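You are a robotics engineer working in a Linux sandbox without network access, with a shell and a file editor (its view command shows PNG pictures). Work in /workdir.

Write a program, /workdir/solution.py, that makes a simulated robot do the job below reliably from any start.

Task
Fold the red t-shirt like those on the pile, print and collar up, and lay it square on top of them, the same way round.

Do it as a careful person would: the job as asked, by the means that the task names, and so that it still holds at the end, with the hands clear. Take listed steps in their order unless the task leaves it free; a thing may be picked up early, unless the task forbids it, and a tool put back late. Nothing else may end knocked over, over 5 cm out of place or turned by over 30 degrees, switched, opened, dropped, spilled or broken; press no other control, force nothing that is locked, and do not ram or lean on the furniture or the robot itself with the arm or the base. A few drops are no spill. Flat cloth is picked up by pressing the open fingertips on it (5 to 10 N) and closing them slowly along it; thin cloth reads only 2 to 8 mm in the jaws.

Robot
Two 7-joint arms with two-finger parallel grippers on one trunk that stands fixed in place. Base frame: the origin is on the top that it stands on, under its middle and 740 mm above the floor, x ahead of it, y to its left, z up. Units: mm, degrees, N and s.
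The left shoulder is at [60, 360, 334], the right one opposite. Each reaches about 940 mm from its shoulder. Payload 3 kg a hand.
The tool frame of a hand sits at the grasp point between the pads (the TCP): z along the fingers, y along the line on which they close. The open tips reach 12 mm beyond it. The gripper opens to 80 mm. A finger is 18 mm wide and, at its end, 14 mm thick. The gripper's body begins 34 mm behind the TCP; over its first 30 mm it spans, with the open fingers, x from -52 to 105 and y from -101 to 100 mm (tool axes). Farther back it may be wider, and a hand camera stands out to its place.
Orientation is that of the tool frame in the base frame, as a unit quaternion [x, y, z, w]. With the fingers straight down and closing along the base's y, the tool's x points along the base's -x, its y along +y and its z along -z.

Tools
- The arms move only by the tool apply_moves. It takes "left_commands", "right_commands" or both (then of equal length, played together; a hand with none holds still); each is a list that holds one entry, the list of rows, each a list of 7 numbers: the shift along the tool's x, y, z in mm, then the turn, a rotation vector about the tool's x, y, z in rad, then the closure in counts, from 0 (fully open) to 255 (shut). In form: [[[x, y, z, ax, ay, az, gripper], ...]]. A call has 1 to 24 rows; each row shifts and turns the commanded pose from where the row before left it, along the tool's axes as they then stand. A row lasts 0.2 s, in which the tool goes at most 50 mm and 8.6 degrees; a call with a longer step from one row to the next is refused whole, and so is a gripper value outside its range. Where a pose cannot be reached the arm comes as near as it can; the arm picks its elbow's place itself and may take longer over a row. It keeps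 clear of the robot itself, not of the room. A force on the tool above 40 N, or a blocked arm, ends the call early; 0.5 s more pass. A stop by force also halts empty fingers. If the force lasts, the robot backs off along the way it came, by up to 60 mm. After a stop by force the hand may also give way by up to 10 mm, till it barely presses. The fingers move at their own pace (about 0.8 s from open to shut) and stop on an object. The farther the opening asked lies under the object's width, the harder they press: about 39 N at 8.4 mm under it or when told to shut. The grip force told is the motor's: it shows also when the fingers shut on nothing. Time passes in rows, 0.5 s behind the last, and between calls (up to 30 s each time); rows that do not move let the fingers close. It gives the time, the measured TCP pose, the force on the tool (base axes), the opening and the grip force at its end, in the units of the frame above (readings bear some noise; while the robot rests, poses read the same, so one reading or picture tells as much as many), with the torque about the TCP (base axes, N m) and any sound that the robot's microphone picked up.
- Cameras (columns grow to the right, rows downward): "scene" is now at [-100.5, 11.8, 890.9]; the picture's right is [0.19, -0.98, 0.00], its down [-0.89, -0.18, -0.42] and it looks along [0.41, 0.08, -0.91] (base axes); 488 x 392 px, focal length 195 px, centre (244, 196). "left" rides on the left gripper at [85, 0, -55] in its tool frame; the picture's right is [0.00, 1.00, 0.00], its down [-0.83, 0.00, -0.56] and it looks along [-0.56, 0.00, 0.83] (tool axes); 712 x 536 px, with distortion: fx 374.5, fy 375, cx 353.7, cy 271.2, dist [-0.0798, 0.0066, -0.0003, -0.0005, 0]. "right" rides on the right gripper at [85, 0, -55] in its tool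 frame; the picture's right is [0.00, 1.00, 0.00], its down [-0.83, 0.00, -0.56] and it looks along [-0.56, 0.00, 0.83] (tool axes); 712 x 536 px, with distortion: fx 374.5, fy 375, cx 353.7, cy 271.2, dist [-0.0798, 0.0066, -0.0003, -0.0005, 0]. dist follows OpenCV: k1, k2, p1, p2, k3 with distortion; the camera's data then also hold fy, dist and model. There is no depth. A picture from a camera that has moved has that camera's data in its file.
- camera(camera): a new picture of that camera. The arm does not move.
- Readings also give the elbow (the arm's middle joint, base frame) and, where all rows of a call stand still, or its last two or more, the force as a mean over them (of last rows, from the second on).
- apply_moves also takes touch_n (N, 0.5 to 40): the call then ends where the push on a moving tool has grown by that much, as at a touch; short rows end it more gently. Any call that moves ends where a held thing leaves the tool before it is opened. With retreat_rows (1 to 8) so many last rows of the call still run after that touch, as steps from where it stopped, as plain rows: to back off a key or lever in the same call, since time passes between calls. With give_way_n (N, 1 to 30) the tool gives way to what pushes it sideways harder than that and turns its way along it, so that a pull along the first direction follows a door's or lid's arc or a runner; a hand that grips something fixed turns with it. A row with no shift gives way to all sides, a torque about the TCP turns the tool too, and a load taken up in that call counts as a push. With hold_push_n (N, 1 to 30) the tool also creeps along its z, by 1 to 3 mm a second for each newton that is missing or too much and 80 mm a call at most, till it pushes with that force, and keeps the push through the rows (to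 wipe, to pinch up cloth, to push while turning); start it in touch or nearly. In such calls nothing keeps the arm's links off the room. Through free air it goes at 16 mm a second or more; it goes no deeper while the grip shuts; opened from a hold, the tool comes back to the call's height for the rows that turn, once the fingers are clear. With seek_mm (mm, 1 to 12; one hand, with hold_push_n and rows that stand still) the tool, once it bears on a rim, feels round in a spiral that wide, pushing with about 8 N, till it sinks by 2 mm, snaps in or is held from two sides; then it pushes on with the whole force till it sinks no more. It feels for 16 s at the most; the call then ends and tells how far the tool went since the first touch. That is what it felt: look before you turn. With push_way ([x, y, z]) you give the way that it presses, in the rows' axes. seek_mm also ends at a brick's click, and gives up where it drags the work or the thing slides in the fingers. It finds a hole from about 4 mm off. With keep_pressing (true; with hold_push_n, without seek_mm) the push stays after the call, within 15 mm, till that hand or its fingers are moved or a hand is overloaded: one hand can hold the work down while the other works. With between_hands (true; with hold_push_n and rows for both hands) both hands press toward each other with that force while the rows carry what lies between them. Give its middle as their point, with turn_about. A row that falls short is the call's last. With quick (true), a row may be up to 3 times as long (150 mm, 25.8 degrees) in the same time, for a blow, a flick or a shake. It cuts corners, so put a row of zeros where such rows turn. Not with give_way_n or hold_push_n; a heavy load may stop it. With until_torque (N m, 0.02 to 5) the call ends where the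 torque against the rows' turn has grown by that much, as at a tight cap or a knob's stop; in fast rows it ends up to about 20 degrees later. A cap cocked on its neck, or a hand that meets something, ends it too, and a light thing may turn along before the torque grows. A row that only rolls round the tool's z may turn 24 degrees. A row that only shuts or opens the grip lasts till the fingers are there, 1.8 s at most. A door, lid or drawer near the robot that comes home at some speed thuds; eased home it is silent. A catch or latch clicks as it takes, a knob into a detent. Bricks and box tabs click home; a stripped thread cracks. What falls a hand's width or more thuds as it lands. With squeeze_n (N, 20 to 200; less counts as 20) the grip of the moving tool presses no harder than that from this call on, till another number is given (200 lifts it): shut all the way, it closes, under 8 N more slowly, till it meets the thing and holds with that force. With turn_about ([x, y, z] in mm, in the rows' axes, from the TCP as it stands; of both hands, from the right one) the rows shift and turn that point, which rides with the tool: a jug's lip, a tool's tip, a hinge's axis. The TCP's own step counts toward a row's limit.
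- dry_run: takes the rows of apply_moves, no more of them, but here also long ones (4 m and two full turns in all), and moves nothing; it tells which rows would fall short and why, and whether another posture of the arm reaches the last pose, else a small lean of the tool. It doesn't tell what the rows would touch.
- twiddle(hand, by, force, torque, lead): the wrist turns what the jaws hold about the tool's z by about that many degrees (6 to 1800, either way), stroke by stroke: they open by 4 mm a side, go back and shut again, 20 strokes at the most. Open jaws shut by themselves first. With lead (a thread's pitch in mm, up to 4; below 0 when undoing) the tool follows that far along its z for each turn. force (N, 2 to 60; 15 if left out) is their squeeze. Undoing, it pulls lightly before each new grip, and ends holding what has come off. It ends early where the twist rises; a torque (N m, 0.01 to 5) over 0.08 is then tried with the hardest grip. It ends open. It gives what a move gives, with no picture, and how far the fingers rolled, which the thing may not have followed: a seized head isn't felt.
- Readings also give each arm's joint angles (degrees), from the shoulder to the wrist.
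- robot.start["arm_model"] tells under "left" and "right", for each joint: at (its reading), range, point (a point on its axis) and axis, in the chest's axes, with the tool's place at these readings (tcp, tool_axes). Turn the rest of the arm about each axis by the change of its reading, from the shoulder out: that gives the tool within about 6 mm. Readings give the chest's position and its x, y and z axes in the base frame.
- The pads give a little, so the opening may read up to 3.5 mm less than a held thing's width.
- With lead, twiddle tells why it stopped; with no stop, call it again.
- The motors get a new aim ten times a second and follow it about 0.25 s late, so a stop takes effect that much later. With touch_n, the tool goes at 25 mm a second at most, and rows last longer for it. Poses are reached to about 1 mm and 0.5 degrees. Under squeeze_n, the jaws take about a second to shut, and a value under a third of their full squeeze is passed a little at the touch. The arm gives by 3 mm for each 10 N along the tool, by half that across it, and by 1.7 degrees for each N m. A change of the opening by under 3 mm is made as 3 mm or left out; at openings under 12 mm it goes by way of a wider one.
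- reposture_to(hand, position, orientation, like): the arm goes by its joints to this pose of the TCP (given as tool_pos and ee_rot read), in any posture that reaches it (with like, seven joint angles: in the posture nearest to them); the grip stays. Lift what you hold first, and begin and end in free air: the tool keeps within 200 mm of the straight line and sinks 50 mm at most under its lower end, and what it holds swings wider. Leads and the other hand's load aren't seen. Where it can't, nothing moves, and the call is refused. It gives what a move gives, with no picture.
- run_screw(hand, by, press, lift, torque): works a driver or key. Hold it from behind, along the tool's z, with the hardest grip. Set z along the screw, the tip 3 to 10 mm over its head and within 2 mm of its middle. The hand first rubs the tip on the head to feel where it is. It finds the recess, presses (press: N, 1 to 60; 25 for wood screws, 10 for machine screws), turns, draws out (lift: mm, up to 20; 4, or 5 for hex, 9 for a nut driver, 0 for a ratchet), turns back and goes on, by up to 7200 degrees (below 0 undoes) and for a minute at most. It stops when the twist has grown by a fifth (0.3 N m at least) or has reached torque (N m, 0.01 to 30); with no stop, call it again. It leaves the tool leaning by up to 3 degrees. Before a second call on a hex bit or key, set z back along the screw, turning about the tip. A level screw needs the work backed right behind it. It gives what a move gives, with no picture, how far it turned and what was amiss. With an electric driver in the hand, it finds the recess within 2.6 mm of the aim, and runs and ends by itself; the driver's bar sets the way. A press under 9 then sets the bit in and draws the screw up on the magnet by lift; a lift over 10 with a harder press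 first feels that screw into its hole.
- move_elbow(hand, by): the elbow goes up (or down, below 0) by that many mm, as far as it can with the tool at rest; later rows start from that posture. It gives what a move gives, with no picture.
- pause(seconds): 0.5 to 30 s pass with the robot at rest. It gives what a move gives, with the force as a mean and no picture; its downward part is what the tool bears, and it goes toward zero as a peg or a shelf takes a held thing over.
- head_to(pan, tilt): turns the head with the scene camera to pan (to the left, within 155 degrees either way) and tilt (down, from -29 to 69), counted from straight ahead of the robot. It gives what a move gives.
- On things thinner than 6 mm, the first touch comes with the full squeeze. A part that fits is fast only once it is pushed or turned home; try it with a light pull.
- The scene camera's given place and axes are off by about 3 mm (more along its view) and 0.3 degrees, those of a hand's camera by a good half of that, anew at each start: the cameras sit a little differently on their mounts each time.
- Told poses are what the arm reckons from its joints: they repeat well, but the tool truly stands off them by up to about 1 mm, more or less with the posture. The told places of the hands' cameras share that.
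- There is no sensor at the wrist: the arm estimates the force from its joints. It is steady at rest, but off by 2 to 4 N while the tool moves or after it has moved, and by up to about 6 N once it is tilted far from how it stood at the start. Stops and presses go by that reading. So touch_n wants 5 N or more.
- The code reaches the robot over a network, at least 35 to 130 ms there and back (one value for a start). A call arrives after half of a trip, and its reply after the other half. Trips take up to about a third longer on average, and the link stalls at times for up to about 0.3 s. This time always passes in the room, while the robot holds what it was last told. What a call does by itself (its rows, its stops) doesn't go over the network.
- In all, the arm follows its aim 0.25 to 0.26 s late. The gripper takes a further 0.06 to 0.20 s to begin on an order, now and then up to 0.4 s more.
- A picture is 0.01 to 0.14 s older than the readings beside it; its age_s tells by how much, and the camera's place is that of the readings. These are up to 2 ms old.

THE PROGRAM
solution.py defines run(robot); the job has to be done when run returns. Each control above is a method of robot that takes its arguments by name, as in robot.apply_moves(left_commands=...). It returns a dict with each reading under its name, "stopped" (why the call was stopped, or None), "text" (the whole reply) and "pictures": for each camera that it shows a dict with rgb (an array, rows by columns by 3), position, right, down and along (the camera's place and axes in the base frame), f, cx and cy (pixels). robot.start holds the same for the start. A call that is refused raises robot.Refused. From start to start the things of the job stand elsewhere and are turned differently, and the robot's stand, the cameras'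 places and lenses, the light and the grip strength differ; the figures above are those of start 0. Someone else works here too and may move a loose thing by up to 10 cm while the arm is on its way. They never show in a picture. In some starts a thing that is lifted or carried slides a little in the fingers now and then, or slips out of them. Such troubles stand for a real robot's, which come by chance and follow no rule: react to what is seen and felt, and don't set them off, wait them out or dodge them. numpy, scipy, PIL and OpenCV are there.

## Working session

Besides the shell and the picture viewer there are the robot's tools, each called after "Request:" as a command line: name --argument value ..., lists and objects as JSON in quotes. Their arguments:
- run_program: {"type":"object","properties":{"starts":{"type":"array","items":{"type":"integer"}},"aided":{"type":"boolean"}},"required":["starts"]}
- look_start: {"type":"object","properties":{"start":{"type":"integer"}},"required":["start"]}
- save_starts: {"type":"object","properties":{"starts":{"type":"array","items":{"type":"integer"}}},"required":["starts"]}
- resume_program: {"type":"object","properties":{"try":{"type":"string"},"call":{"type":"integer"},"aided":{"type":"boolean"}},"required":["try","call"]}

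Start 0 reads:
time: 0.0
left_tool_pos: [480.1, 476.9, 341.5]
left_ee_rot: [0.0, 1.0, -0.002, -0.001]
left_ft_force: [0.0, 0.0, 0.0]
left_ft_torque: [0.0, 0.0, 0.0]
left_finger_gap: 80.0
left_grip_force: 0.0
left_joint angles: [-15.9, -19.6, 0.3, 138.1, 0.3, 61.7, -15.8]
left_elbow: [33.0, 352.0, 659.0]
right_tool_pos: [608.2, -9.3, 293.6]
right_ee_rot: [0.0, 1.0, 0.0, 0.0]
right_ft_force: [0.0, 0.0, 0.0]
right_ft_torque: [0.0, 0.0, 0.0]
right_finger_gap: 80.0
right_grip_force: 0.1
right_joint angles: [28.6, 19.7, 4.6, 97.8, -1.8, 62.6, 33.7]
right_elbow: [218.0, -266.0, 603.8]
chest position: [-0.0, -0.1, 334.2]
chest axes: [[1.0, 0.0, 0.0], [0.0, 1.0, 0.0], [0.0, 0.0, 1.0]]
head pan, tilt: [11.2, 65.0]
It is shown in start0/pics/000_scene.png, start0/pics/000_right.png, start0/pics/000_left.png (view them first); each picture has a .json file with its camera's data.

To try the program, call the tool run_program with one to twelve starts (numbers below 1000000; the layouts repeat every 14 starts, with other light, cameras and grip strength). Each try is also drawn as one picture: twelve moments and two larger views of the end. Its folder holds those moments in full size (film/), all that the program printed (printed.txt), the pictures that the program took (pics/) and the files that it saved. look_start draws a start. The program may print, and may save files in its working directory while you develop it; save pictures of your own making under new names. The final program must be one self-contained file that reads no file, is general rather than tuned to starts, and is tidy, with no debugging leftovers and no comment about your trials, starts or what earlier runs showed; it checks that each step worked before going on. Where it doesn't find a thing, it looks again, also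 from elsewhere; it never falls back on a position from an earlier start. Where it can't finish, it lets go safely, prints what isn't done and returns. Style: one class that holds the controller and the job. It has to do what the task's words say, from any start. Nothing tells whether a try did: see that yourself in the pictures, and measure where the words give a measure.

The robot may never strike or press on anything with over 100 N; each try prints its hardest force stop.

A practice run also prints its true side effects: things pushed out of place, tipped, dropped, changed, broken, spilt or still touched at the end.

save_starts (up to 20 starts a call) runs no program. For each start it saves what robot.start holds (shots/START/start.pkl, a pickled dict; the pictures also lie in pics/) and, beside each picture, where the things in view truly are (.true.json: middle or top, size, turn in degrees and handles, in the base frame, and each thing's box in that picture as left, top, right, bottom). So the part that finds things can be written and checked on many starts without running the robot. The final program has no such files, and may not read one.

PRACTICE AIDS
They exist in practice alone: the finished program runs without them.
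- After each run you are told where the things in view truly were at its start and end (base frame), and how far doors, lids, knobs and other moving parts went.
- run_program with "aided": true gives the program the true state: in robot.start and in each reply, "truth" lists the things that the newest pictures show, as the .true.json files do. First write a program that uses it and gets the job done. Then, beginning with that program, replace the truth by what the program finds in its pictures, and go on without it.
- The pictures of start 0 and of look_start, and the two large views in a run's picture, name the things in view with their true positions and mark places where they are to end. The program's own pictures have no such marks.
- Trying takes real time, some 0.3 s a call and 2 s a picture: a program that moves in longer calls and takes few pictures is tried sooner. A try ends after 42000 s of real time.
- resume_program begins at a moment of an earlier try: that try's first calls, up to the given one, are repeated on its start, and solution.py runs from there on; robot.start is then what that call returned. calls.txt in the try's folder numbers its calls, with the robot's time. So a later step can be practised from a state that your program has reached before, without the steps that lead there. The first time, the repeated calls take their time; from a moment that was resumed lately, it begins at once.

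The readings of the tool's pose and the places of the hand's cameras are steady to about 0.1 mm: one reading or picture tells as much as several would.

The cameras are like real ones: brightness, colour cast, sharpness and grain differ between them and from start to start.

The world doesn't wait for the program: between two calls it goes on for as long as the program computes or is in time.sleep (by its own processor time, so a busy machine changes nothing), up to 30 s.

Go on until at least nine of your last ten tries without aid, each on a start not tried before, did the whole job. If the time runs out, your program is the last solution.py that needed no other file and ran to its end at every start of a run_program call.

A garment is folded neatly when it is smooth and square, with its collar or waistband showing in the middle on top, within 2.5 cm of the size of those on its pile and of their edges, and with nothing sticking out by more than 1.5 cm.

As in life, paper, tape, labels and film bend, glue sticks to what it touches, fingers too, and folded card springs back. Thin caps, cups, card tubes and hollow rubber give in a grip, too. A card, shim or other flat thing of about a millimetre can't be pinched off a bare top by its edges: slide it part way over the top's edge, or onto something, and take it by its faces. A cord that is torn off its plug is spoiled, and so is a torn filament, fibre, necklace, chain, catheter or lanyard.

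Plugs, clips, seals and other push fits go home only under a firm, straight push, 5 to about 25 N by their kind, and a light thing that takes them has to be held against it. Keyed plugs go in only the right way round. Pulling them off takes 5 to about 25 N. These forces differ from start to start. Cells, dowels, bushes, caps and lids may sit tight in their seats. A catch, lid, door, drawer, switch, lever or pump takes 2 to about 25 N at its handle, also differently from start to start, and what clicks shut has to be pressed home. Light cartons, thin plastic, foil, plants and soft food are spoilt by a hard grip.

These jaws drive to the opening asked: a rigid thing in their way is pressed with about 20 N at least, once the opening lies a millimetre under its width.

```bash
cd /workdir; ls -laR . | head -50; cat start0/pics/*.json; nproc; free -g; python3 -c "import cv2, scipy, numpy; print(cv2.__version__, scipy.__version__, numpy.__version__)"
```

```text
.:
total 16
drwxr-xr-x  4 agent agent 4096 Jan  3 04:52 .
drwxr-xr-x 22 root  root  4096 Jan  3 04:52 ..
drwxr-xr-x  2 agent agent 4096 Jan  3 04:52 pics
drwxr-xr-x  3 agent agent 4096 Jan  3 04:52 start0

./pics:
total 8
drwxr-xr-x 2 agent agent 4096 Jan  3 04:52 .
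drwxr-xr-x 4 agent agent 4096 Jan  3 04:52 ..

./start0:
total 12
drwxr-xr-x 3 agent agent 4096 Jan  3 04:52 .
drwxr-xr-x 4 agent agent 4096 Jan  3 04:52 ..
drwxr-xr-x 2 agent agent 4096 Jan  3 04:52 pics

./start0/pics:
total 1404
drwxr-xr-x 2 agent agent   4096 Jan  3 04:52 .
drwxr-xr-x 3 agent agent   4096 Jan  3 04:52 ..
-rw-r--r-- 1 agent agent    271 Jan  1  1970 000_left.json
-rw-r--r-- 1 agent agent 529426 Jan  1  1970 000_left.png
-rw-r--r-- 1 agent agent    273 Jan  1  1970 000_right.json
-rw-r--r-- 1 agent agent 556443 Jan  1  1970 000_right.png
-rw-r--r-- 1 agent agent    192 Jan  1  1970 000_scene.json
-rw-r--r-- 1 agent agent 325093 Jan  1  1970 000_scene.png
{"position": [393.7, 476.8, 395.6], "right": [0.0005, 1.0, -0.0027], "down": [0.8278, 0.0011, 0.561], "along": [0.561, -0.0026, -0.8278], "f": 374.5, "cx": 353.7, "cy": 271.2, "fy": 375.0, "dist": [-0.0798, 0.0066, -0.0003, -0.0005, 0], "model": "radial", "age_s": 0.098}{"position": [522.5, -9.5, 348.9], "right": [0.0005, 1.0, -0.0001], "down": [0.8268, -0.0004, 0.5624], "along": [0.5624, -0.0004, -0.8268], "f": 374.5, "cx": 353.7, "cy": 271.2, "fy": 375.0, "dist": [-0.0798, 0.0066, -0.0003, -0.0005, 0], "model": "radial", "age_s": 0.084}{"position": [-100.5, 11.8, 890.9], "right": [0.1941, -0.981, 0.0], "down": [-0.8893, -0.176, -0.4221], "along": [0.4141, 0.082, -0.9065], "f": 194.6, "cx": 244.0, "cy": 196.0, "age_s": 0.088}2
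               total        used        free      shared  buff/cache   available
Mem:               3           0           3           0           0           3
Swap:              0           0           0
4.12.0 1.16.1 2.3.5
```

View /workdir/start0/pics/000_scene.png

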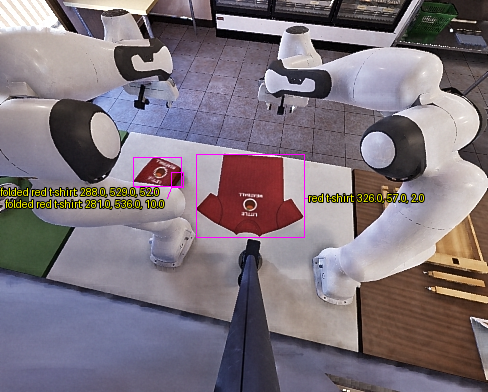

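View /workdir/start0/pics/000_right.png

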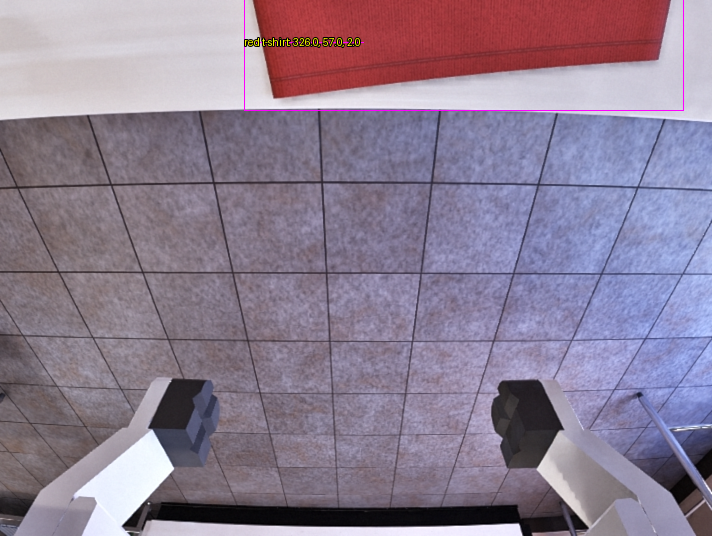

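View /workdir/start0/pics/000_left.png

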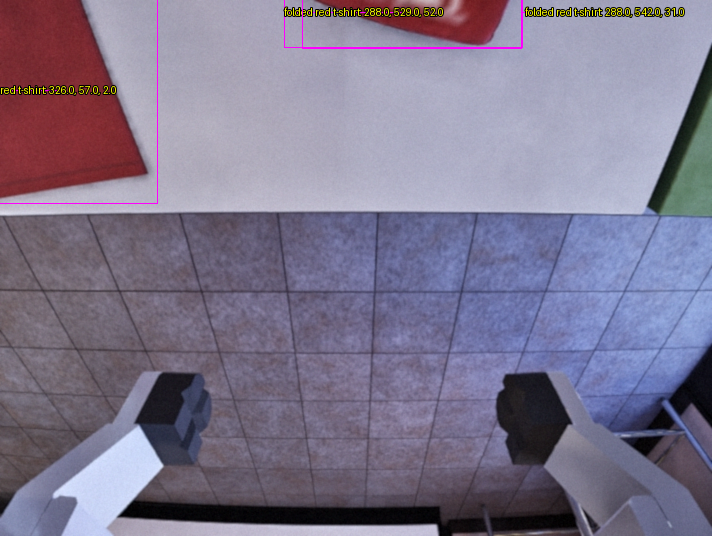

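Request:
save_starts --starts '[0,1,2,3,4,5,6,7,8,9,10,11,12,13]'

```text
shots/0: start.pkl, pics/000_scene.true.json, pics/000_right.true.json, pics/000_left.true.json
shots/1: start.pkl, pics/000_scene.true.json, pics/000_right.true.json, pics/000_left.true.json
shots/2: start.pkl, pics/000_scene.true.json, pics/000_right.true.json, pics/000_left.true.json
shots/3: start.pkl, pics/000_scene.true.json, pics/000_right.true.json, pics/000_left.true.json
shots/4: start.pkl, pics/000_scene.true.json, pics/000_right.true.json, pics/000_left.true.json
shots/5: start.pkl, pics/000_scene.true.json, pics/000_right.true.json, pics/000_left.true.json
shots/6: start.pkl, pics/000_scene.true.json, pics/000_right.true.json, pics/000_left.true.json
shots/7: start.pkl, pics/000_scene.true.json, pics/000_right.true.json, pics/000_left.true.json
shots/8: start.pkl, pics/000_scene.true.json, pics/000_right.true.json, pics/000_left.true.json
shots/9: start.pkl, pics/000_scene.true.json, pics/000_right.true.json, pics/000_left.true.json
shots/10: start.pkl, pics/000_scene.true.json, pics/000_right.true.json, pics/000_left.true.json
shots/11: start.pkl, pics/000_scene.true.json, pics/000_right.true.json, pics/000_left.true.json
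shots/12: start.pkl, pics/000_scene.true.json, pics/000_right.true.json, pics/000_left.true.json
shots/13: start.pkl, pics/000_scene.true.json, pics/000_right.true.json, pics/000_left.true.json
```

```bash
cd /workdir; cat shots/0/pics/000_scene.true.json; echo; python3 -c "
import pickle, json
d=pickle.load(open('shots/0/start.pkl','rb'))
for k,v in d.items():
    if k=='pictures':
        for c,p in v.items(): print(c,{a:(b if a!='rgb' else b.shape) for a,b in p.items()})
    else: print(k,':',v)
for s in range(14):
    d=pickle.load(open(f'shots/{s}/start.pkl','rb'))
    print(s, d['left_tool_pos'], d['right_tool_pos'], d['chest position'], d['head pan, tilt'], d['pictures']['scene']['position'], d['pictures']['scene']['rgb'].shape, d['pictures']['scene']['f'])
    t=json.load(open(f'shots/{s}/pics/000_scene.true.json'))
    for o in (t if isinstance(t,list) else t.get('things',t)): print('   ',o)
"
```

```text
{"time_s": 0.0, "things": [{"name": "red t-shirt", "centre": [326.0, 57.0, 2.0], "corners": [[576.0, -80.0, 2.0], [536.0, 250.0, 2.0], [182.0, 294.0, 3.0], [242.0, -207.0, 3.0]], "top_z": 9.0, "own_corners": [[576.0, -80.0, 2.0], [536.0, 250.0, 2.0], [182.0, 294.0, 3.0], [242.0, -207.0, 3.0]], "lies_open": 1.0, "neck": [125.0, 33.0, 2.0], "box": [196, 154, 304, 237]}, {"name": "folded red t-shirt", "centre": [288.0, 529.0, 52.0], "size": [189.0, 229.0, 21.0], "yaw": 76.0, "tilt": 0, "foot_top_z": [42.0, 62.0], "box": [133, 157, 181, 186]}, {"name": "folded red t-shirt", "centre": [288.0, 542.0, 31.0], "size": [189.0, 229.0, 21.0], "yaw": 77.0, "tilt": 0, "foot_top_z": [18.0, 43.0]}, {"name": "folded red t-shirt", "centre": [281.0, 536.0, 10.0], "size": [189.0, 229.0, 21.0], "yaw": 74.0, "tilt": 0, "foot_top_z": [-2.0, 22.0], "box": [171, 172, 183, 187]}]}
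stopped : None
text : time: 0.0
left_tool_pos: [480.1, 476.9, 341.5]
left_ee_rot: [0.0, 1.0, -0.002, -0.001]
left_ft_force: [0.0, 0.0, 0.0]
left_ft_torque: [0.0, 0.0, 0.0]
left_finger_gap: 80.0
left_grip_force: 0.0
left_joint angles: [-15.9, -19.6, 0.3, 138.1, 0.3, 61.7, -15.8]
left_elbow: [33.0, 352.0, 659.0]
right_tool_pos: [608.2, -9.3, 293.6]
right_ee_rot: [0.0, 1.0, 0.0, 0.0]
right_ft_force: [0.0, 0.0, 0.0]
right_ft_torque: [0.0, 0.0, 0.0]
right_finger_gap: 80.0
right_grip_force: 0.1
right_joint angles: [28.6, 19.7, 4.6, 97.8, -1.8, 62.6, 33.7]
right_elbow: [218.0, -266.0, 603.8]
chest position: [-0.0, -0.1, 334.2]
chest axes: [[1.0, 0.0, 0.0], [0.0, 1.0, 0.0], [0.0, 0.0, 1.0]]
head pan, tilt: [11.2, 65.0]
time : 0.0
left_tool_pos : [480.1, 476.9, 341.5]
left_ee_rot : [0.0, 1.0, -0.002, -0.001]
left_ft_force : [0.0, 0.0, 0.0]
left_ft_torque : [0.0, 0.0, 0.0]
left_finger_gap : 80.0
left_grip_force : 0.0
left_joint angles : [-15.9, -19.6, 0.3, 138.1, 0.3, 61.7, -15.8]
left_elbow : [33.0, 352.0, 659.0]
right_tool_pos : [608.2, -9.3, 293.6]
right_ee_rot : [0.0, 1.0, 0.0, 0.0]
right_ft_force : [0.0, 0.0, 0.0]
right_ft_torque : [0.0, 0.0, 0.0]
right_finger_gap : 80.0
right_grip_force : 0.1
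right_joint angles : [28.6, 19.7, 4.6, 97.8, -1.8, 62.6, 33.7]
right_elbow : [218.0, -266.0, 603.8]
chest position : [-0.0, -0.1, 334.2]
chest axes : [[1.0, 0.0, 0.0], [0.0, 1.0, 0.0], [0.0, 0.0, 1.0]]
head pan, tilt : [11.2, 65.0]
scene {'position': array([-100.5,   11.8,  890.9]), 'right': array([ 0.1941, -0.981 ,  0.    ]), 'down': array([-0.8893, -0.176 , -0.4221]), 'along': array([ 0.4141,  0.082 , -0.9065]), 'f': 194.6, 'cx': 244.0, 'cy': 196.0, 'age_s': 0.088, 'rgb': (392, 488, 3)}
right {'position': array([522.5,  -9.5, 348.9]), 'right': array([ 5.e-04,  1.e+00, -1.e-04]), 'down': array([ 8.268e-01, -4.000e-04,  5.624e-01]), 'along': array([ 5.624e-01, -4.000e-04, -8.268e-01]), 'f': 374.5, 'cx': 353.7, 'cy': 271.2, 'fy': 375.0, 'dist': array([-0.0798,  0.0066, -0.0003, -0.0005,  0.    ]), 'model': 'radial', 'age_s': 0.084, 'rgb': (536, 712, 3)}
left {'position': array([393.7, 476.8, 395.6]), 'right': array([ 5.0e-04,  1.0e+00, -2.7e-03]), 'down': array([0.8278, 0.0011, 0.561 ]), 'along': array([ 0.561 , -0.0026, -0.8278]), 'f': 374.5, 'cx': 353.7, 'cy': 271.2, 'fy': 375.0, 'dist': array([-0.0798,  0.0066, -0.0003, -0.0005,  0.    ]), 'model': 'radial', 'age_s': 0.098, 'rgb': (536, 712, 3)}
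arm_model : {'left': {'at': [-15.94, -19.6, 0.31, 138.06, 0.27, 61.7, -15.79], 'range': [[-164.0, 164.0], [-99.0, 99.0], [-164.0, 164.0], [6.0, 174.0], [-164.0, 164.0], [-33.0, 179.0], [-209.0, 119.0]], 'point': [[60.0, 360.0, 0.0], [60.0, 360.0, 0.0], [-41.9, 330.9, 297.7], [32.9, 351.8, 325.4], [395.8, 453.6, 214.9], [395.8, 453.6, 214.9], [480.3, 477.2, 107.7]], 'axis': [[0.0, 0.0, -1.0], [-0.2746, 0.9616, 0.0], [0.3225, 0.0921, -0.9421], [-0.2696, 0.963, 0.0018], [-0.8464, -0.2379, 0.4765], [-0.2718, 0.9623, -0.0024], [0.002, 0.003, 1.0]], 'slides': [False, False, False, False, False, False, False], 'tcp': [480.1, 476.9, 7.7], 'tool_axes': [[-1.0, 0.0004, 0.002], [0.0003, 1.0, -0.003], [-0.002, -0.003, -1.0]]}, 'right': {'at': [28.55, 19.68, 4.61, 97.76, -1.77, 62.63, 33.7], 'range': [[-164.0, 164.0], [-99.0, 99.0], [-164.0, 164.0], [6.0, 174.0], [-164.0, 164.0], [-33.0, 179.0], [-209.0, 119.0]], 'point': [[60.0, -360.0, 0.0], [60.0, -360.0, 0.0], [153.5, -309.1, 297.6], [218.3, -266.3, 269.9], [535.0, -58.2, 166.5], [535.0, -58.2, 166.5], [608.2, -9.4, 59.5]], 'axis': [[0.0, 0.0, 1.0], [-0.478, 0.8784, 0.0], [0.2958, 0.161, 0.9416], [-0.5429, 0.8394, 0.0271], [0.7388, 0.4927, -0.4598], [-0.555, 0.8319, -0.0004], [0.0002, -0.0004, -1.0]], 'slides': [False, False, False, False, False, False, False], 'tcp': [608.2, -9.4, -40.5], 'tool_axes': [[-1.0, -0.0002, -0.0002], [-0.0002, 1.0, -0.0004], [0.0002, -0.0004, -1.0]]}}
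0 [480.1, 476.9, 341.5] [608.2, -9.3, 293.6] [-0.0, -0.1, 334.2] [11.2, 65.0] [-100.5   11.8  890.9] (392, 488, 3) 194.6
    {'name': 'red t-shirt', 'centre': [326.0, 57.0, 2.0], 'corners': [[576.0, -80.0, 2.0], [536.0, 250.0, 2.0], [182.0, 294.0, 3.0], [242.0, -207.0, 3.0]], 'top_z': 9.0, 'own_corners': [[576.0, -80.0, 2.0], [536.0, 250.0, 2.0], [182.0, 294.0, 3.0], [242.0, -207.0, 3.0]], 'lies_open': 1.0, 'neck': [125.0, 33.0, 2.0], 'box': [196, 154, 304, 237]}
    {'name': 'folded red t-shirt', 'centre': [288.0, 529.0, 52.0], 'size': [189.0, 229.0, 21.0], 'yaw': 76.0, 'tilt': 0, 'foot_top_z': [42.0, 62.0], 'box': [133, 157, 181, 186]}
    {'name': 'folded red t-shirt', 'centre': [288.0, 542.0, 31.0], 'size': [189.0, 229.0, 21.0], 'yaw': 77.0, 'tilt': 0, 'foot_top_z': [18.0, 43.0]}
    {'name': 'folded red t-shirt', 'centre': [281.0, 536.0, 10.0], 'size': [189.0, 229.0, 21.0], 'yaw': 74.0, 'tilt': 0, 'foot_top_z': [-2.0, 22.0], 'box': [171, 172, 183, 187]}
1 [526.2, 206.0, 259.0] [503.5, -179.3, 329.9] [-0.0, -0.0, 334.1] [0.2, 65.1] [-9.940e+01  2.000e-01  8.908e+02] (392, 488, 3) 220.9
    {'name': 'red t-shirt', 'centre': [312.0, -3.0, 2.0], 'corners': [[565.0, -135.0, 2.0], [518.0, 195.0, 2.0], [163.0, 231.0, 2.0], [234.0, -269.0, 3.0]], 'top_z': 9.0, 'own_corners': [[565.0, -135.0, 2.0], [518.0, 195.0, 2.0], [163.0, 231.0, 2.0], [234.0, -269.0, 3.0]], 'lies_open': 1.0, 'neck': [111.0, -31.0, 2.0], 'box': [188, 149, 309, 244]}
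    {'name': 'folded red t-shirt', 'centre': [304.0, 461.0, 52.0], 'size': [189.0, 229.0, 21.0], 'yaw': 77.0, 'tilt': 0, 'foot_top_z': [42.0, 62.0], 'box': [110, 167, 164, 217]}
    {'name': 'folded red t-shirt', 'centre': [303.0, 475.0, 31.0], 'size': [189.0, 229.0, 21.0], 'yaw': 78.0, 'tilt': 0, 'foot_top_z': [18.0, 43.0], 'box': [145, 178, 164, 218]}
    {'name': 'folded red t-shirt', 'centre': [297.0, 468.0, 10.0], 'size': [189.0, 229.0, 21.0], 'yaw': 76.0, 'tilt': 0, 'foot_top_z': [-2.0, 22.0], 'box': [147, 179, 167, 220]}
2 [529.4, 202.3, 280.9] [536.0, -259.6, 283.5] [0.1, -0.1, 333.9] [-15.4, 67.5] [-104.6  -15.2  888.4] (392, 488, 3) 218.7
    {'name': 'red t-shirt', 'centre': [282.0, -34.0, 2.0], 'corners': [[530.0, -174.0, 2.0], [494.0, 157.0, 2.0], [141.0, 205.0, 3.0], [197.0, -296.0, 2.0]], 'top_z': 8.0, 'own_corners': [[530.0, -174.0, 2.0], [494.0, 157.0, 2.0], [141.0, 205.0, 3.0], [197.0, -296.0, 2.0]], 'lies_open': 1.0, 'neck': [80.0, -56.0, 2.0], 'box': [172, 142, 287, 244]}
    {'name': 'folded red t-shirt', 'centre': [403.0, 420.0, 52.0], 'size': [189.0, 229.0, 21.0], 'yaw': 114.0, 'tilt': 0, 'foot_top_z': [42.0, 62.0], 'box': [81, 163, 139, 220]}
    {'name': 'folded red t-shirt', 'centre': [397.0, 430.0, 31.0], 'size': [189.0, 229.0, 21.0], 'yaw': 115.0, 'tilt': 0, 'foot_top_z': [18.0, 43.0], 'box': [84, 193, 140, 222]}
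    {'name': 'folded red t-shirt', 'centre': [394.0, 420.0, 10.0], 'size': [189.0, 229.0, 21.0], 'yaw': 113.0, 'tilt': 0, 'foot_top_z': [-2.0, 22.0], 'box': [105, 169, 144, 224]}
3 [587.4, 204.7, 303.6] [626.1, -181.4, 259.0] [0.0, -0.2, 334.1] [4.7, 66.0] [-100.7    4.9  889.9] (392, 488, 3) 190.2
    {'name': 'red t-shirt', 'centre': [312.0, -2.0, 2.0], 'corners': [[548.0, -162.0, 2.0], [538.0, 171.0, 2.0], [190.0, 247.0, 3.0], [205.0, -258.0, 3.0]], 'top_z': 11.0, 'own_corners': [[548.0, -162.0, 2.0], [538.0, 171.0, 2.0], [190.0, 247.0, 3.0], [205.0, -258.0, 3.0]], 'lies_open': 1.0, 'neck': [109.0, -8.0, 2.0], 'box': [198, 154, 304, 236]}
    {'name': 'folded red t-shirt', 'centre': [315.0, 447.0, 52.0], 'size': [189.0, 229.0, 21.0], 'yaw': 98.0, 'tilt': 0, 'foot_top_z': [42.0, 62.0], 'box': [141, 162, 180, 201]}
4 [493.9, 277.4, 304.2] [676.4, -147.6, 276.5] [-0.2, 0.1, 334.0] [4.3, 64.0] [-98.3   4.7 892. ] (392, 488, 3) 224.7
    {'name': 'red t-shirt', 'centre': [279.0, 17.0, 2.0], 'corners': [[547.0, -81.0, 2.0], [458.0, 240.0, 2.0], [101.0, 230.0, 3.0], [236.0, -256.0, 3.0]], 'top_z': 10.0, 'own_corners': [[547.0, -81.0, 2.0], [458.0, 240.0, 2.0], [101.0, 230.0, 3.0], [236.0, -256.0, 3.0]], 'lies_open': 1.0, 'neck': [84.0, -37.0, 2.0], 'box': [190, 159, 314, 260]}
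    {'name': 'folded red t-shirt', 'centre': [292.0, 472.0, 52.0], 'size': [189.0, 229.0, 21.0], 'yaw': 122.0, 'tilt': 0, 'foot_top_z': [42.0, 62.0], 'box': [114, 168, 167, 213]}
    {'name': 'folded red t-shirt', 'centre': [287.0, 480.0, 31.0], 'size': [189.0, 229.0, 21.0], 'yaw': 123.0, 'tilt': 0, 'foot_top_z': [18.0, 43.0], 'box': [150, 202, 168, 214]}
    {'name': 'folded red t-shirt', 'centre': [285.0, 472.0, 10.0], 'size': [189.0, 229.0, 21.0], 'yaw': 120.0, 'tilt': 0, 'foot_top_z': [-2.0, 22.0], 'box': [153, 174, 170, 216]}
5 [513.9, 322.8, 253.0] [547.5, -63.6, 252.9] [-0.0, 0.1, 334.1] [6.7, 67.1] [-102.4    6.8  888.7] (392, 488, 3) 196.2
    {'name': 'red t-shirt', 'centre': [286.0, 2.0, 2.0], 'corners': [[533.0, -141.0, 2.0], [500.0, 191.0, 2.0], [147.0, 242.0, 3.0], [196.0, -260.0, 3.0]], 'top_z': 9.0, 'own_corners': [[533.0, -141.0, 2.0], [500.0, 191.0, 2.0], [147.0, 242.0, 3.0], [196.0, -260.0, 3.0]], 'lies_open': 1.0, 'neck': [84.0, -17.0, 2.0], 'box': [199, 154, 309, 239]}
    {'name': 'folded red t-shirt', 'centre': [324.0, 521.0, 52.0], 'size': [189.0, 229.0, 21.0], 'yaw': 82.0, 'tilt': 0, 'foot_top_z': [42.0, 62.0], 'box': [127, 151, 174, 191]}
    {'name': 'folded red t-shirt', 'centre': [322.0, 533.0, 31.0], 'size': [189.0, 229.0, 21.0], 'yaw': 83.0, 'tilt': 0, 'foot_top_z': [18.0, 43.0], 'box': [160, 160, 174, 191]}
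    {'name': 'folded red t-shirt', 'centre': [316.0, 530.0, 10.0], 'size': [189.0, 229.0, 21.0], 'yaw': 81.0, 'tilt': 0, 'foot_top_z': [-2.0, 22.0], 'box': [161, 162, 176, 192]}
6 [638.7, 235.7, 268.7] [577.1, -182.5, 316.3] [-0.1, 0.0, 333.9] [9.4, 65.9] [-101.2    9.7  890. ] (392, 488, 3) 186.7
    {'name': 'red t-shirt', 'centre': [314.0, 23.0, 2.0], 'corners': [[549.0, -139.0, 2.0], [542.0, 194.0, 2.0], [194.0, 273.0, 3.0], [205.0, -232.0, 3.0]], 'top_z': 9.0, 'own_corners': [[549.0, -139.0, 2.0], [542.0, 194.0, 2.0], [194.0, 273.0, 3.0], [205.0, -232.0, 3.0]], 'lies_open': 1.0, 'neck': [111.0, 19.0, 2.0], 'box': [201, 154, 303, 236]}
    {'name': 'folded red t-shirt', 'centre': [371.0, 461.0, 52.0], 'size': [189.0, 229.0, 21.0], 'yaw': 87.0, 'tilt': 0, 'foot_top_z': [42.0, 62.0], 'box': [152, 150, 195, 188]}
    {'name': 'folded red t-shirt', 'centre': [367.0, 469.0, 31.0], 'size': [189.0, 229.0, 21.0], 'yaw': 88.0, 'tilt': 0, 'foot_top_z': [18.0, 43.0], 'box': [154, 159, 194, 189]}
    {'name': 'folded red t-shirt', 'centre': [362.0, 465.0, 10.0], 'size': [189.0, 229.0, 21.0], 'yaw': 86.0, 'tilt': 0, 'foot_top_z': [-2.0, 22.0], 'box': [160, 159, 197, 192]}
7 [634.7, 221.1, 239.1] [635.3, -247.5, 325.7] [-0.1, -0.1, 333.9] [-7.7, 64.2] [-98.9  -8.3 891.9] (392, 488, 3) 206.1
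    {'name': 'red t-shirt', 'centre': [272.0, 2.0, 2.0], 'corners': [[499.0, -170.0, 2.0], [507.0, 163.0, 2.0], [163.0, 257.0, 3.0], [152.0, -247.0, 3.0]], 'top_z': 9.0, 'own_corners': [[499.0, -170.0, 2.0], [507.0, 163.0, 2.0], [163.0, 257.0, 3.0], [152.0, -247.0, 3.0]], 'lies_open': 1.0, 'neck': [69.0, 7.0, 2.0], 'box': [174, 163, 290, 257]}
    {'name': 'folded red t-shirt', 'centre': [376.0, 391.0, 52.0], 'size': [189.0, 229.0, 21.0], 'yaw': 64.0, 'tilt': 0, 'foot_top_z': [42.0, 62.0], 'box': [115, 170, 169, 219]}
    {'name': 'folded red t-shirt', 'centre': [378.0, 395.0, 31.0], 'size': [189.0, 229.0, 21.0], 'yaw': 65.0, 'tilt': 0, 'foot_top_z': [18.0, 43.0], 'box': [117, 181, 170, 220]}
    {'name': 'folded red t-shirt', 'centre': [371.0, 391.0, 10.0], 'size': [189.0, 229.0, 21.0], 'yaw': 63.0, 'tilt': 0, 'foot_top_z': [-2.0, 22.0], 'box': [124, 183, 172, 223]}
8 [479.2, 204.4, 299.3] [605.8, -187.1, 304.3] [-0.0, -0.1, 333.9] [8.1, 67.2] [-102.6    8.1  888.7] (392, 488, 3) 201.9
    {'name': 'red t-shirt', 'centre': [289.0, -25.0, 2.0], 'corners': [[523.0, -188.0, 2.0], [518.0, 145.0, 2.0], [170.0, 225.0, 3.0], [178.0, -279.0, 3.0]], 'top_z': 8.0, 'own_corners': [[523.0, -188.0, 2.0], [518.0, 145.0, 2.0], [170.0, 225.0, 3.0], [178.0, -279.0, 3.0]], 'lies_open': 1.0, 'neck': [86.0, -28.0, 2.0], 'box': [203, 150, 316, 240]}
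    {'name': 'folded red t-shirt', 'centre': [337.0, 457.0, 52.0], 'size': [189.0, 229.0, 21.0], 'yaw': 82.0, 'tilt': 0, 'foot_top_z': [42.0, 62.0], 'box': [137, 146, 187, 189]}
    {'name': 'folded red t-shirt', 'centre': [335.0, 469.0, 31.0], 'size': [189.0, 229.0, 21.0], 'yaw': 83.0, 'tilt': 0, 'foot_top_z': [18.0, 43.0], 'box': [172, 158, 186, 189]}
    {'name': 'folded red t-shirt', 'centre': [329.0, 466.0, 10.0], 'size': [189.0, 229.0, 21.0], 'yaw': 80.0, 'tilt': 0, 'foot_top_z': [-2.0, 22.0], 'box': [172, 158, 189, 192]}
9 [612.7, 235.2, 241.3] [650.9, -193.4, 301.5] [-0.0, 0.2, 333.9] [-7.9, 66.9] [-102.2   -8.   889. ] (392, 488, 3) 230.0
    {'name': 'red t-shirt', 'centre': [276.0, -40.0, 2.0], 'corners': [[548.0, -128.0, 2.0], [446.0, 189.0, 2.0], [92.0, 166.0, 2.0], [244.0, -315.0, 3.0]], 'top_z': 10.0, 'own_corners': [[548.0, -128.0, 2.0], [446.0, 189.0, 2.0], [92.0, 166.0, 2.0], [244.0, -315.0, 3.0]], 'lies_open': 1.0, 'neck': [83.0, -102.0, 2.0], 'box': [182, 141, 304, 249]}
    {'name': 'folded red t-shirt', 'centre': [364.0, 357.0, 52.0], 'size': [189.0, 229.0, 21.0], 'yaw': 99.0, 'tilt': 0, 'foot_top_z': [42.0, 62.0], 'box': [114, 158, 163, 212]}
    {'name': 'folded red t-shirt', 'centre': [358.0, 358.0, 31.0], 'size': [189.0, 229.0, 21.0], 'yaw': 100.0, 'tilt': 0, 'foot_top_z': [18.0, 43.0], 'box': [119, 197, 164, 214]}
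    {'name': 'folded red t-shirt', 'centre': [353.0, 351.0, 10.0], 'size': [189.0, 229.0, 21.0], 'yaw': 97.0, 'tilt': 0, 'foot_top_z': [-2.0, 22.0], 'box': [122, 164, 166, 217]}
10 [610.4, 334.6, 254.8] [546.9, -273.1, 309.6] [-0.1, 0.2, 333.9] [1.8, 66.2] [-100.8    1.9  889.8] (392, 488, 3) 186.4
    {'name': 'red t-shirt', 'centre': [288.0, -27.0, 2.0], 'corners': [[558.0, -118.0, 2.0], [461.0, 200.0, 2.0], [105.0, 181.0, 3.0], [253.0, -302.0, 3.0]], 'top_z': 10.0, 'own_corners': [[558.0, -118.0, 2.0], [461.0, 200.0, 2.0], [105.0, 181.0, 3.0], [253.0, -302.0, 3.0]], 'lies_open': 1.0, 'neck': [94.0, -86.0, 2.0], 'box': [207, 154, 307, 241]}
    {'name': 'folded red t-shirt', 'centre': [327.0, 459.0, 52.0], 'size': [189.0, 229.0, 21.0], 'yaw': 61.0, 'tilt': 0, 'foot_top_z': [42.0, 62.0], 'box': [131, 161, 182, 204]}
    {'name': 'folded red t-shirt', 'centre': [329.0, 463.0, 31.0], 'size': [189.0, 229.0, 21.0], 'yaw': 62.0, 'tilt': 0, 'foot_top_z': [18.0, 43.0], 'box': [160, 177, 182, 204]}
    {'name': 'folded red t-shirt', 'centre': [322.0, 460.0, 10.0], 'size': [189.0, 229.0, 21.0], 'yaw': 59.0, 'tilt': 0, 'foot_top_z': [-2.0, 22.0], 'box': [162, 178, 184, 205]}
11 [632.5, 4.3, 284.0] [421.8, -389.9, 342.1] [0.0, -0.0, 334.0] [-3.2, 65.0] [-99.3  -3.3 891. ] (392, 488, 3) 242.7
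    {'name': 'red t-shirt', 'centre': [322.0, -65.0, 2.0], 'corners': [[576.0, -194.0, 2.0], [525.0, 135.0, 2.0], [170.0, 167.0, 3.0], [248.0, -332.0, 3.0]], 'top_z': 8.0, 'own_corners': [[576.0, -194.0, 2.0], [525.0, 135.0, 2.0], [170.0, 167.0, 3.0], [248.0, -332.0, 3.0]], 'lies_open': 1.0, 'neck': [122.0, -96.0, 2.0], 'box': [194, 144, 324, 251]}
    {'name': 'folded red t-shirt', 'centre': [438.0, 259.0, 52.0], 'size': [189.0, 229.0, 21.0], 'yaw': 87.0, 'tilt': 0, 'foot_top_z': [42.0, 62.0], 'box': [148, 146, 195, 193]}
    {'name': 'folded red t-shirt', 'centre': [435.0, 268.0, 31.0], 'size': [189.0, 229.0, 21.0], 'yaw': 88.0, 'tilt': 0, 'foot_top_z': [18.0, 43.0], 'box': [149, 187, 194, 196]}
    {'name': 'folded red t-shirt', 'centre': [430.0, 264.0, 10.0], 'size': [189.0, 229.0, 21.0], 'yaw': 86.0, 'tilt': 0, 'foot_top_z': [-2.0, 22.0], 'box': [151, 154, 198, 199]}
12 [491.4, 239.6, 253.2] [573.3, -171.4, 290.2] [-0.1, -0.1, 334.1] [0.6, 65.1] [-9.940e+01  7.000e-01  8.909e+02] (392, 488, 3) 230.4
    {'name': 'red t-shirt', 'centre': [280.0, -14.0, 2.0], 'corners': [[549.0, -108.0, 2.0], [455.0, 212.0, 2.0], [98.0, 196.0, 2.0], [242.0, -288.0, 3.0]], 'top_z': 8.0, 'own_corners': [[549.0, -108.0, 2.0], [455.0, 212.0, 2.0], [98.0, 196.0, 2.0], [242.0, -288.0, 3.0]], 'lies_open': 1.0, 'neck': [86.0, -71.0, 2.0], 'box': [193, 150, 316, 255]}
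    {'name': 'folded red t-shirt', 'centre': [367.0, 382.0, 52.0], 'size': [189.0, 229.0, 21.0], 'yaw': 123.0, 'tilt': 0, 'foot_top_z': [42.0, 62.0], 'box': [127, 152, 183, 206]}
    {'name': 'folded red t-shirt', 'centre': [361.0, 390.0, 31.0], 'size': [189.0, 229.0, 21.0], 'yaw': 124.0, 'tilt': 0, 'foot_top_z': [18.0, 43.0], 'box': [127, 173, 183, 208]}
    {'name': 'folded red t-shirt', 'centre': [360.0, 382.0, 10.0], 'size': [189.0, 229.0, 21.0], 'yaw': 121.0, 'tilt': 0, 'foot_top_z': [-2.0, 22.0], 'box': [148, 185, 186, 210]}
13 [518.5, 413.4, 250.2] [534.8, -70.7, 300.7] [0.1, -0.1, 334.2] [8.6, 67.0] [-102.5    8.6  888.9] (392, 488, 3) 218.2
    {'name': 'red t-shirt', 'centre': [302.0, -14.0, 2.0], 'corners': [[531.0, -183.0, 2.0], [535.0, 150.0, 2.0], [190.0, 240.0, 3.0], [186.0, -264.0, 2.0]], 'top_z': 9.0, 'own_corners': [[531.0, -183.0, 2.0], [535.0, 150.0, 2.0], [190.0, 240.0, 3.0], [186.0, -264.0, 2.0]], 'lies_open': 1.0, 'neck': [99.0, -11.0, 2.0], 'box': [200, 144, 321, 243]}
    {'name': 'folded red t-shirt', 'centre': [383.0, 417.0, 52.0], 'size': [189.0, 229.0, 21.0], 'yaw': 87.0, 'tilt': 0, 'foot_top_z': [42.0, 62.0], 'box': [144, 136, 194, 182]}
    {'name': 'folded red t-shirt', 'centre': [379.0, 426.0, 31.0], 'size': [189.0, 229.0, 21.0], 'yaw': 88.0, 'tilt': 0, 'foot_top_z': [18.0, 43.0], 'box': [145, 148, 193, 183]}
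    {'name': 'folded red t-shirt', 'centre': [374.0, 422.0, 10.0], 'size': [189.0, 229.0, 21.0], 'yaw': 85.0, 'tilt': 0, 'foot_top_z': [-2.0, 22.0], 'box': [147, 148, 196, 187]}
```

```bash
cd /workdir; python3 -c "
import cv2, numpy as np
ims=[cv2.resize(cv2.imread(f'shots/{s}/pics/000_scene.png'),(488,392)) for s in range(14)]
for i,m in enumerate(ims): cv2.putText(m,str(i),(5,380),0,1,(0,255,255),2)
ims+= [ims[0]*0]*2
cv2.imwrite('/tmp/m.png',np.vstack([np.hstack(ims[i*4:i*4+4]) for i in range(4)]))
"
```

```text
(no output)
```

View /tmp/m.png

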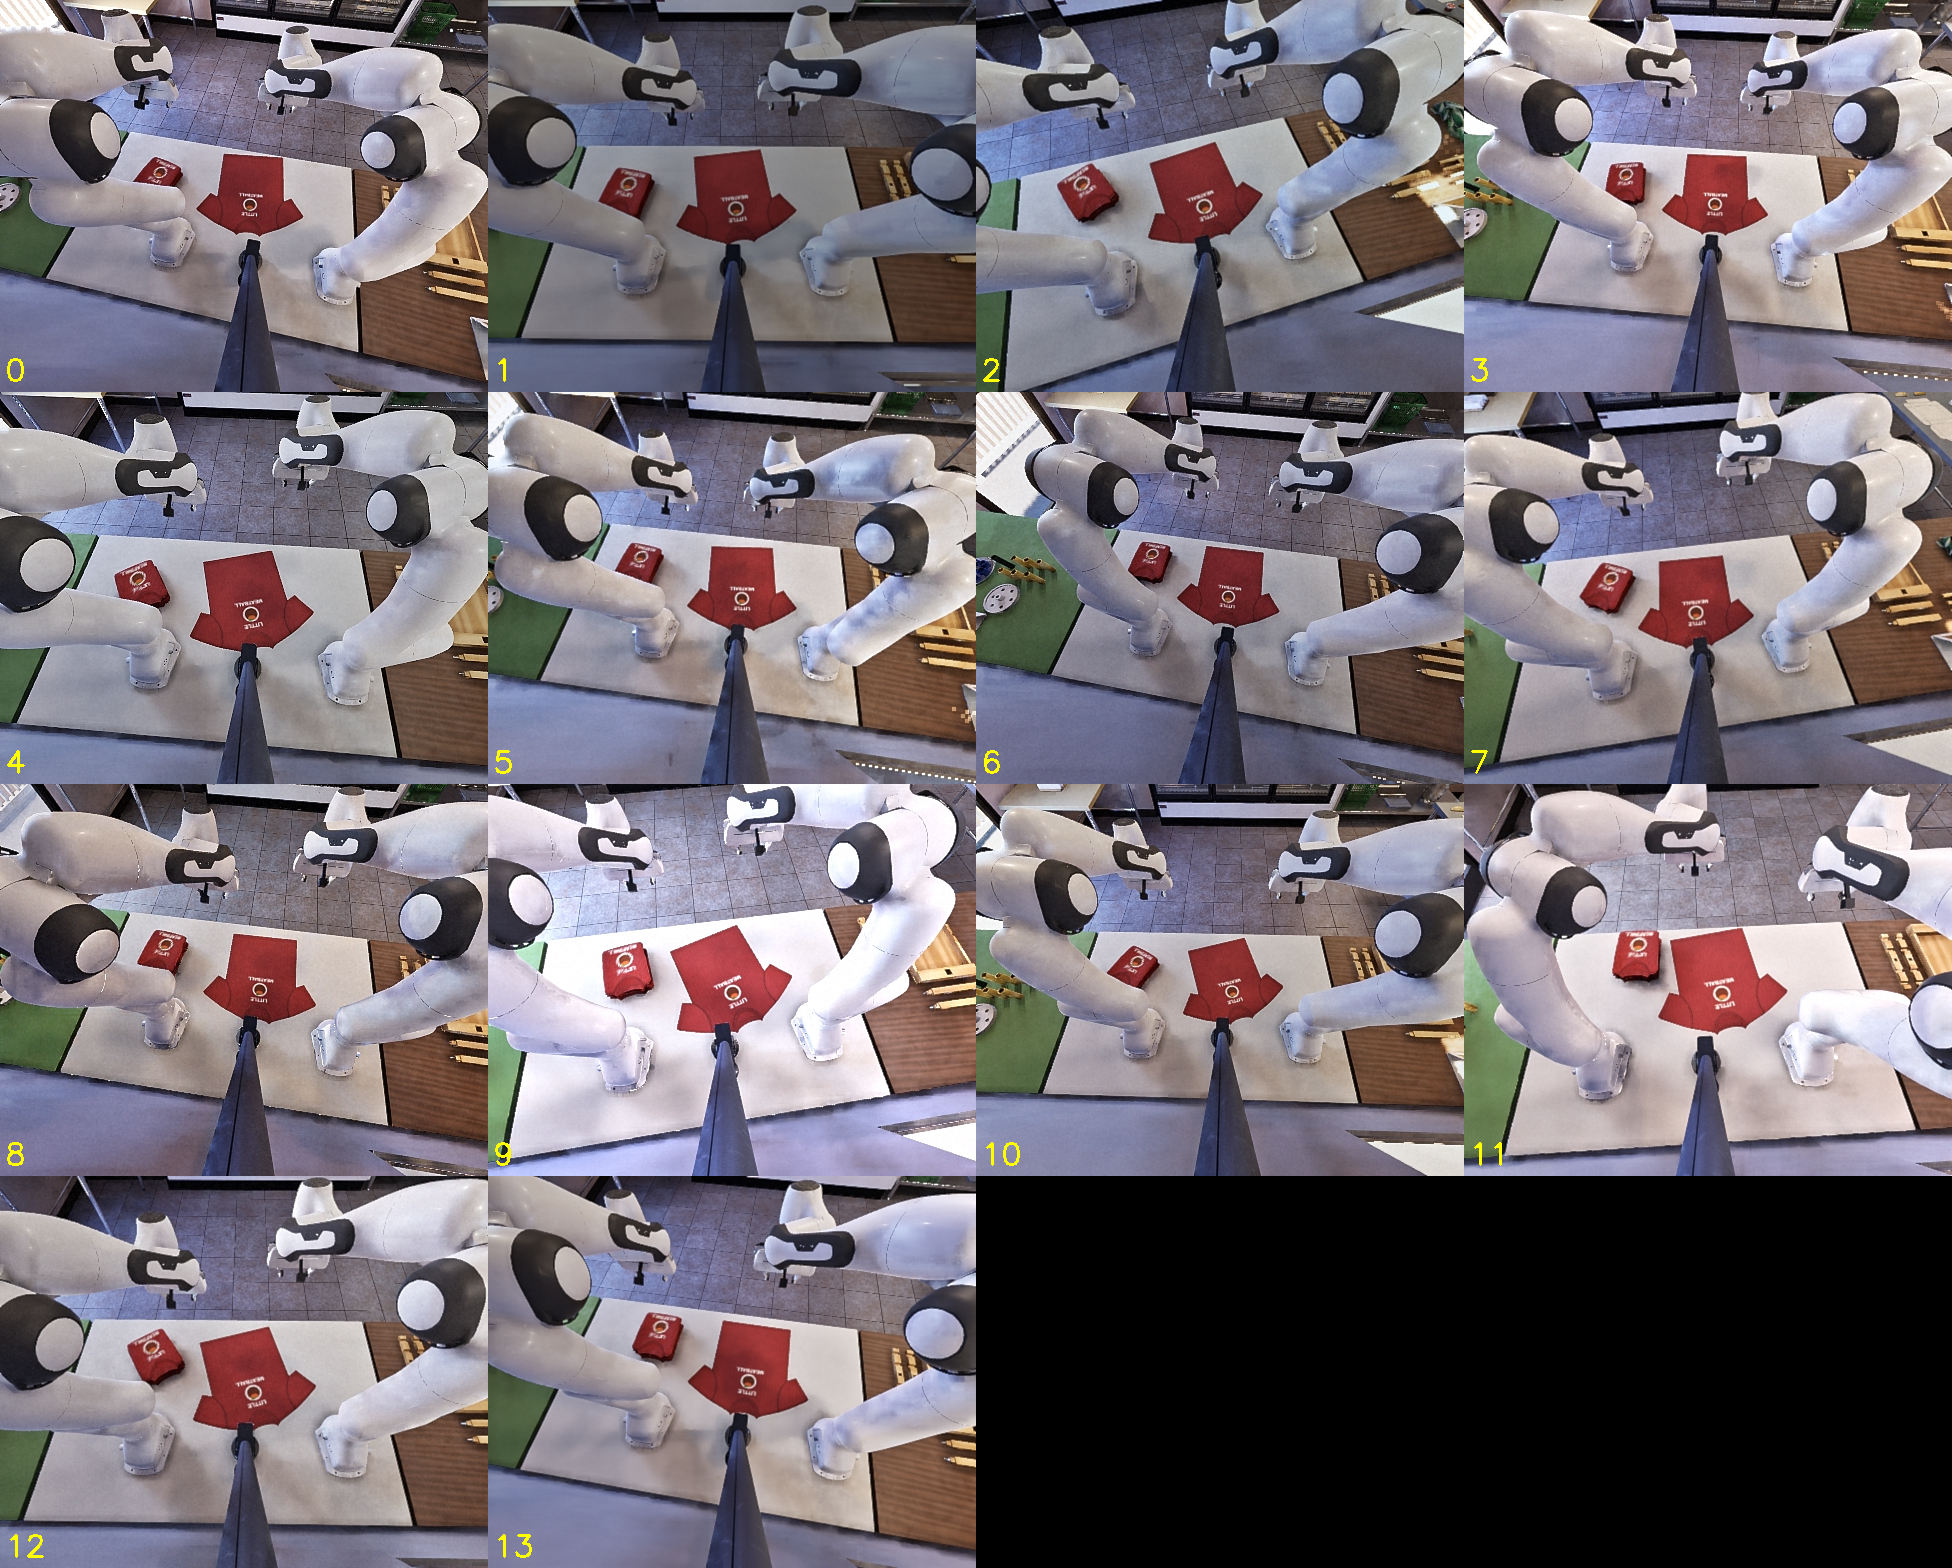

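```bash
cd /workdir; mkdir -p dev; cat > dev/util.py <<'E'
import numpy as np, cv2, pickle, json
def project(p, P):
    d=np.asarray(P,float)-np.asarray(p['position'])
    z=d@np.asarray(p['along']); x=d@np.asarray(p['right'])/z; y=d@np.asarray(p['down'])/z
    if p.get('dist') is not None:
        k1,k2,p1,p2,k3=p['dist']; r=x*x+y*y; k=1+k1*r+k2*r*r+k3*r**3
        x,y=x*k+2*p1*x*y+p2*(r+2*x*x), y*k+p1*(r+2*y*y)+2*p2*x*y
    u=p['cx']+p['f']*x; v=p['cy']+p.get('fy',p['f'])*y
    u=np.where(z>1,u,-1e4)
    return np.stack([u,v],-1)
def top(p,z=0,x0=-150,x1=750,y0=-650,y1=850,s=1.0,grid=True):
    xs=np.arange(x1,x0,-s); ys=np.arange(y1,y0,-s)
    X,Y=np.meshgrid(xs,ys,indexing='ij')
    uv=project(p,np.stack([X,Y,X*0+z],-1)).astype(np.float32)
    im=cv2.remap(np.ascontiguousarray(p['rgb'][...,::-1]),uv[...,0],uv[...,1],cv2.INTER_CUBIC)
    if grid:
        o=im.copy()
        for x in range(-100,800,100):
            r=int((x1-x)/s); cv2.line(o,(0,r),(im.shape[1],r),(255,255,0),1); cv2.putText(im,str(x),(2,r-2),0,.4,(255,0,0),1)
        for y in range(-600,900,100):
            c=int((y1-y)/s); cv2.line(o,(c,0),(c,im.shape[0]),(255,255,0),1); cv2.putText(im,str(y),(c+2,12),0,.4,(255,0,0),1)
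        im=cv2.addWeighted(im,.7,o,.3,0)
    return im
def load(path):
    p=json.load(open(path[:-4]+'.json')); p['rgb']=cv2.imread(path)[...,::-1]; return p
E
python3 -c "
import sys; sys.path.insert(0,'dev')
from util import *
ims=[top(pickle.load(open(f'shots/{s}/start.pkl','rb'))['pictures']['scene'],s=1.6,x0=-250) for s in (0,2,7,9,11,13)]
cv2.imwrite('/tmp/m.png',np.vstack([np.hstack(ims[i*2:i*2+2]) for i in range(3)]))
"
```

```text
(no output)
```

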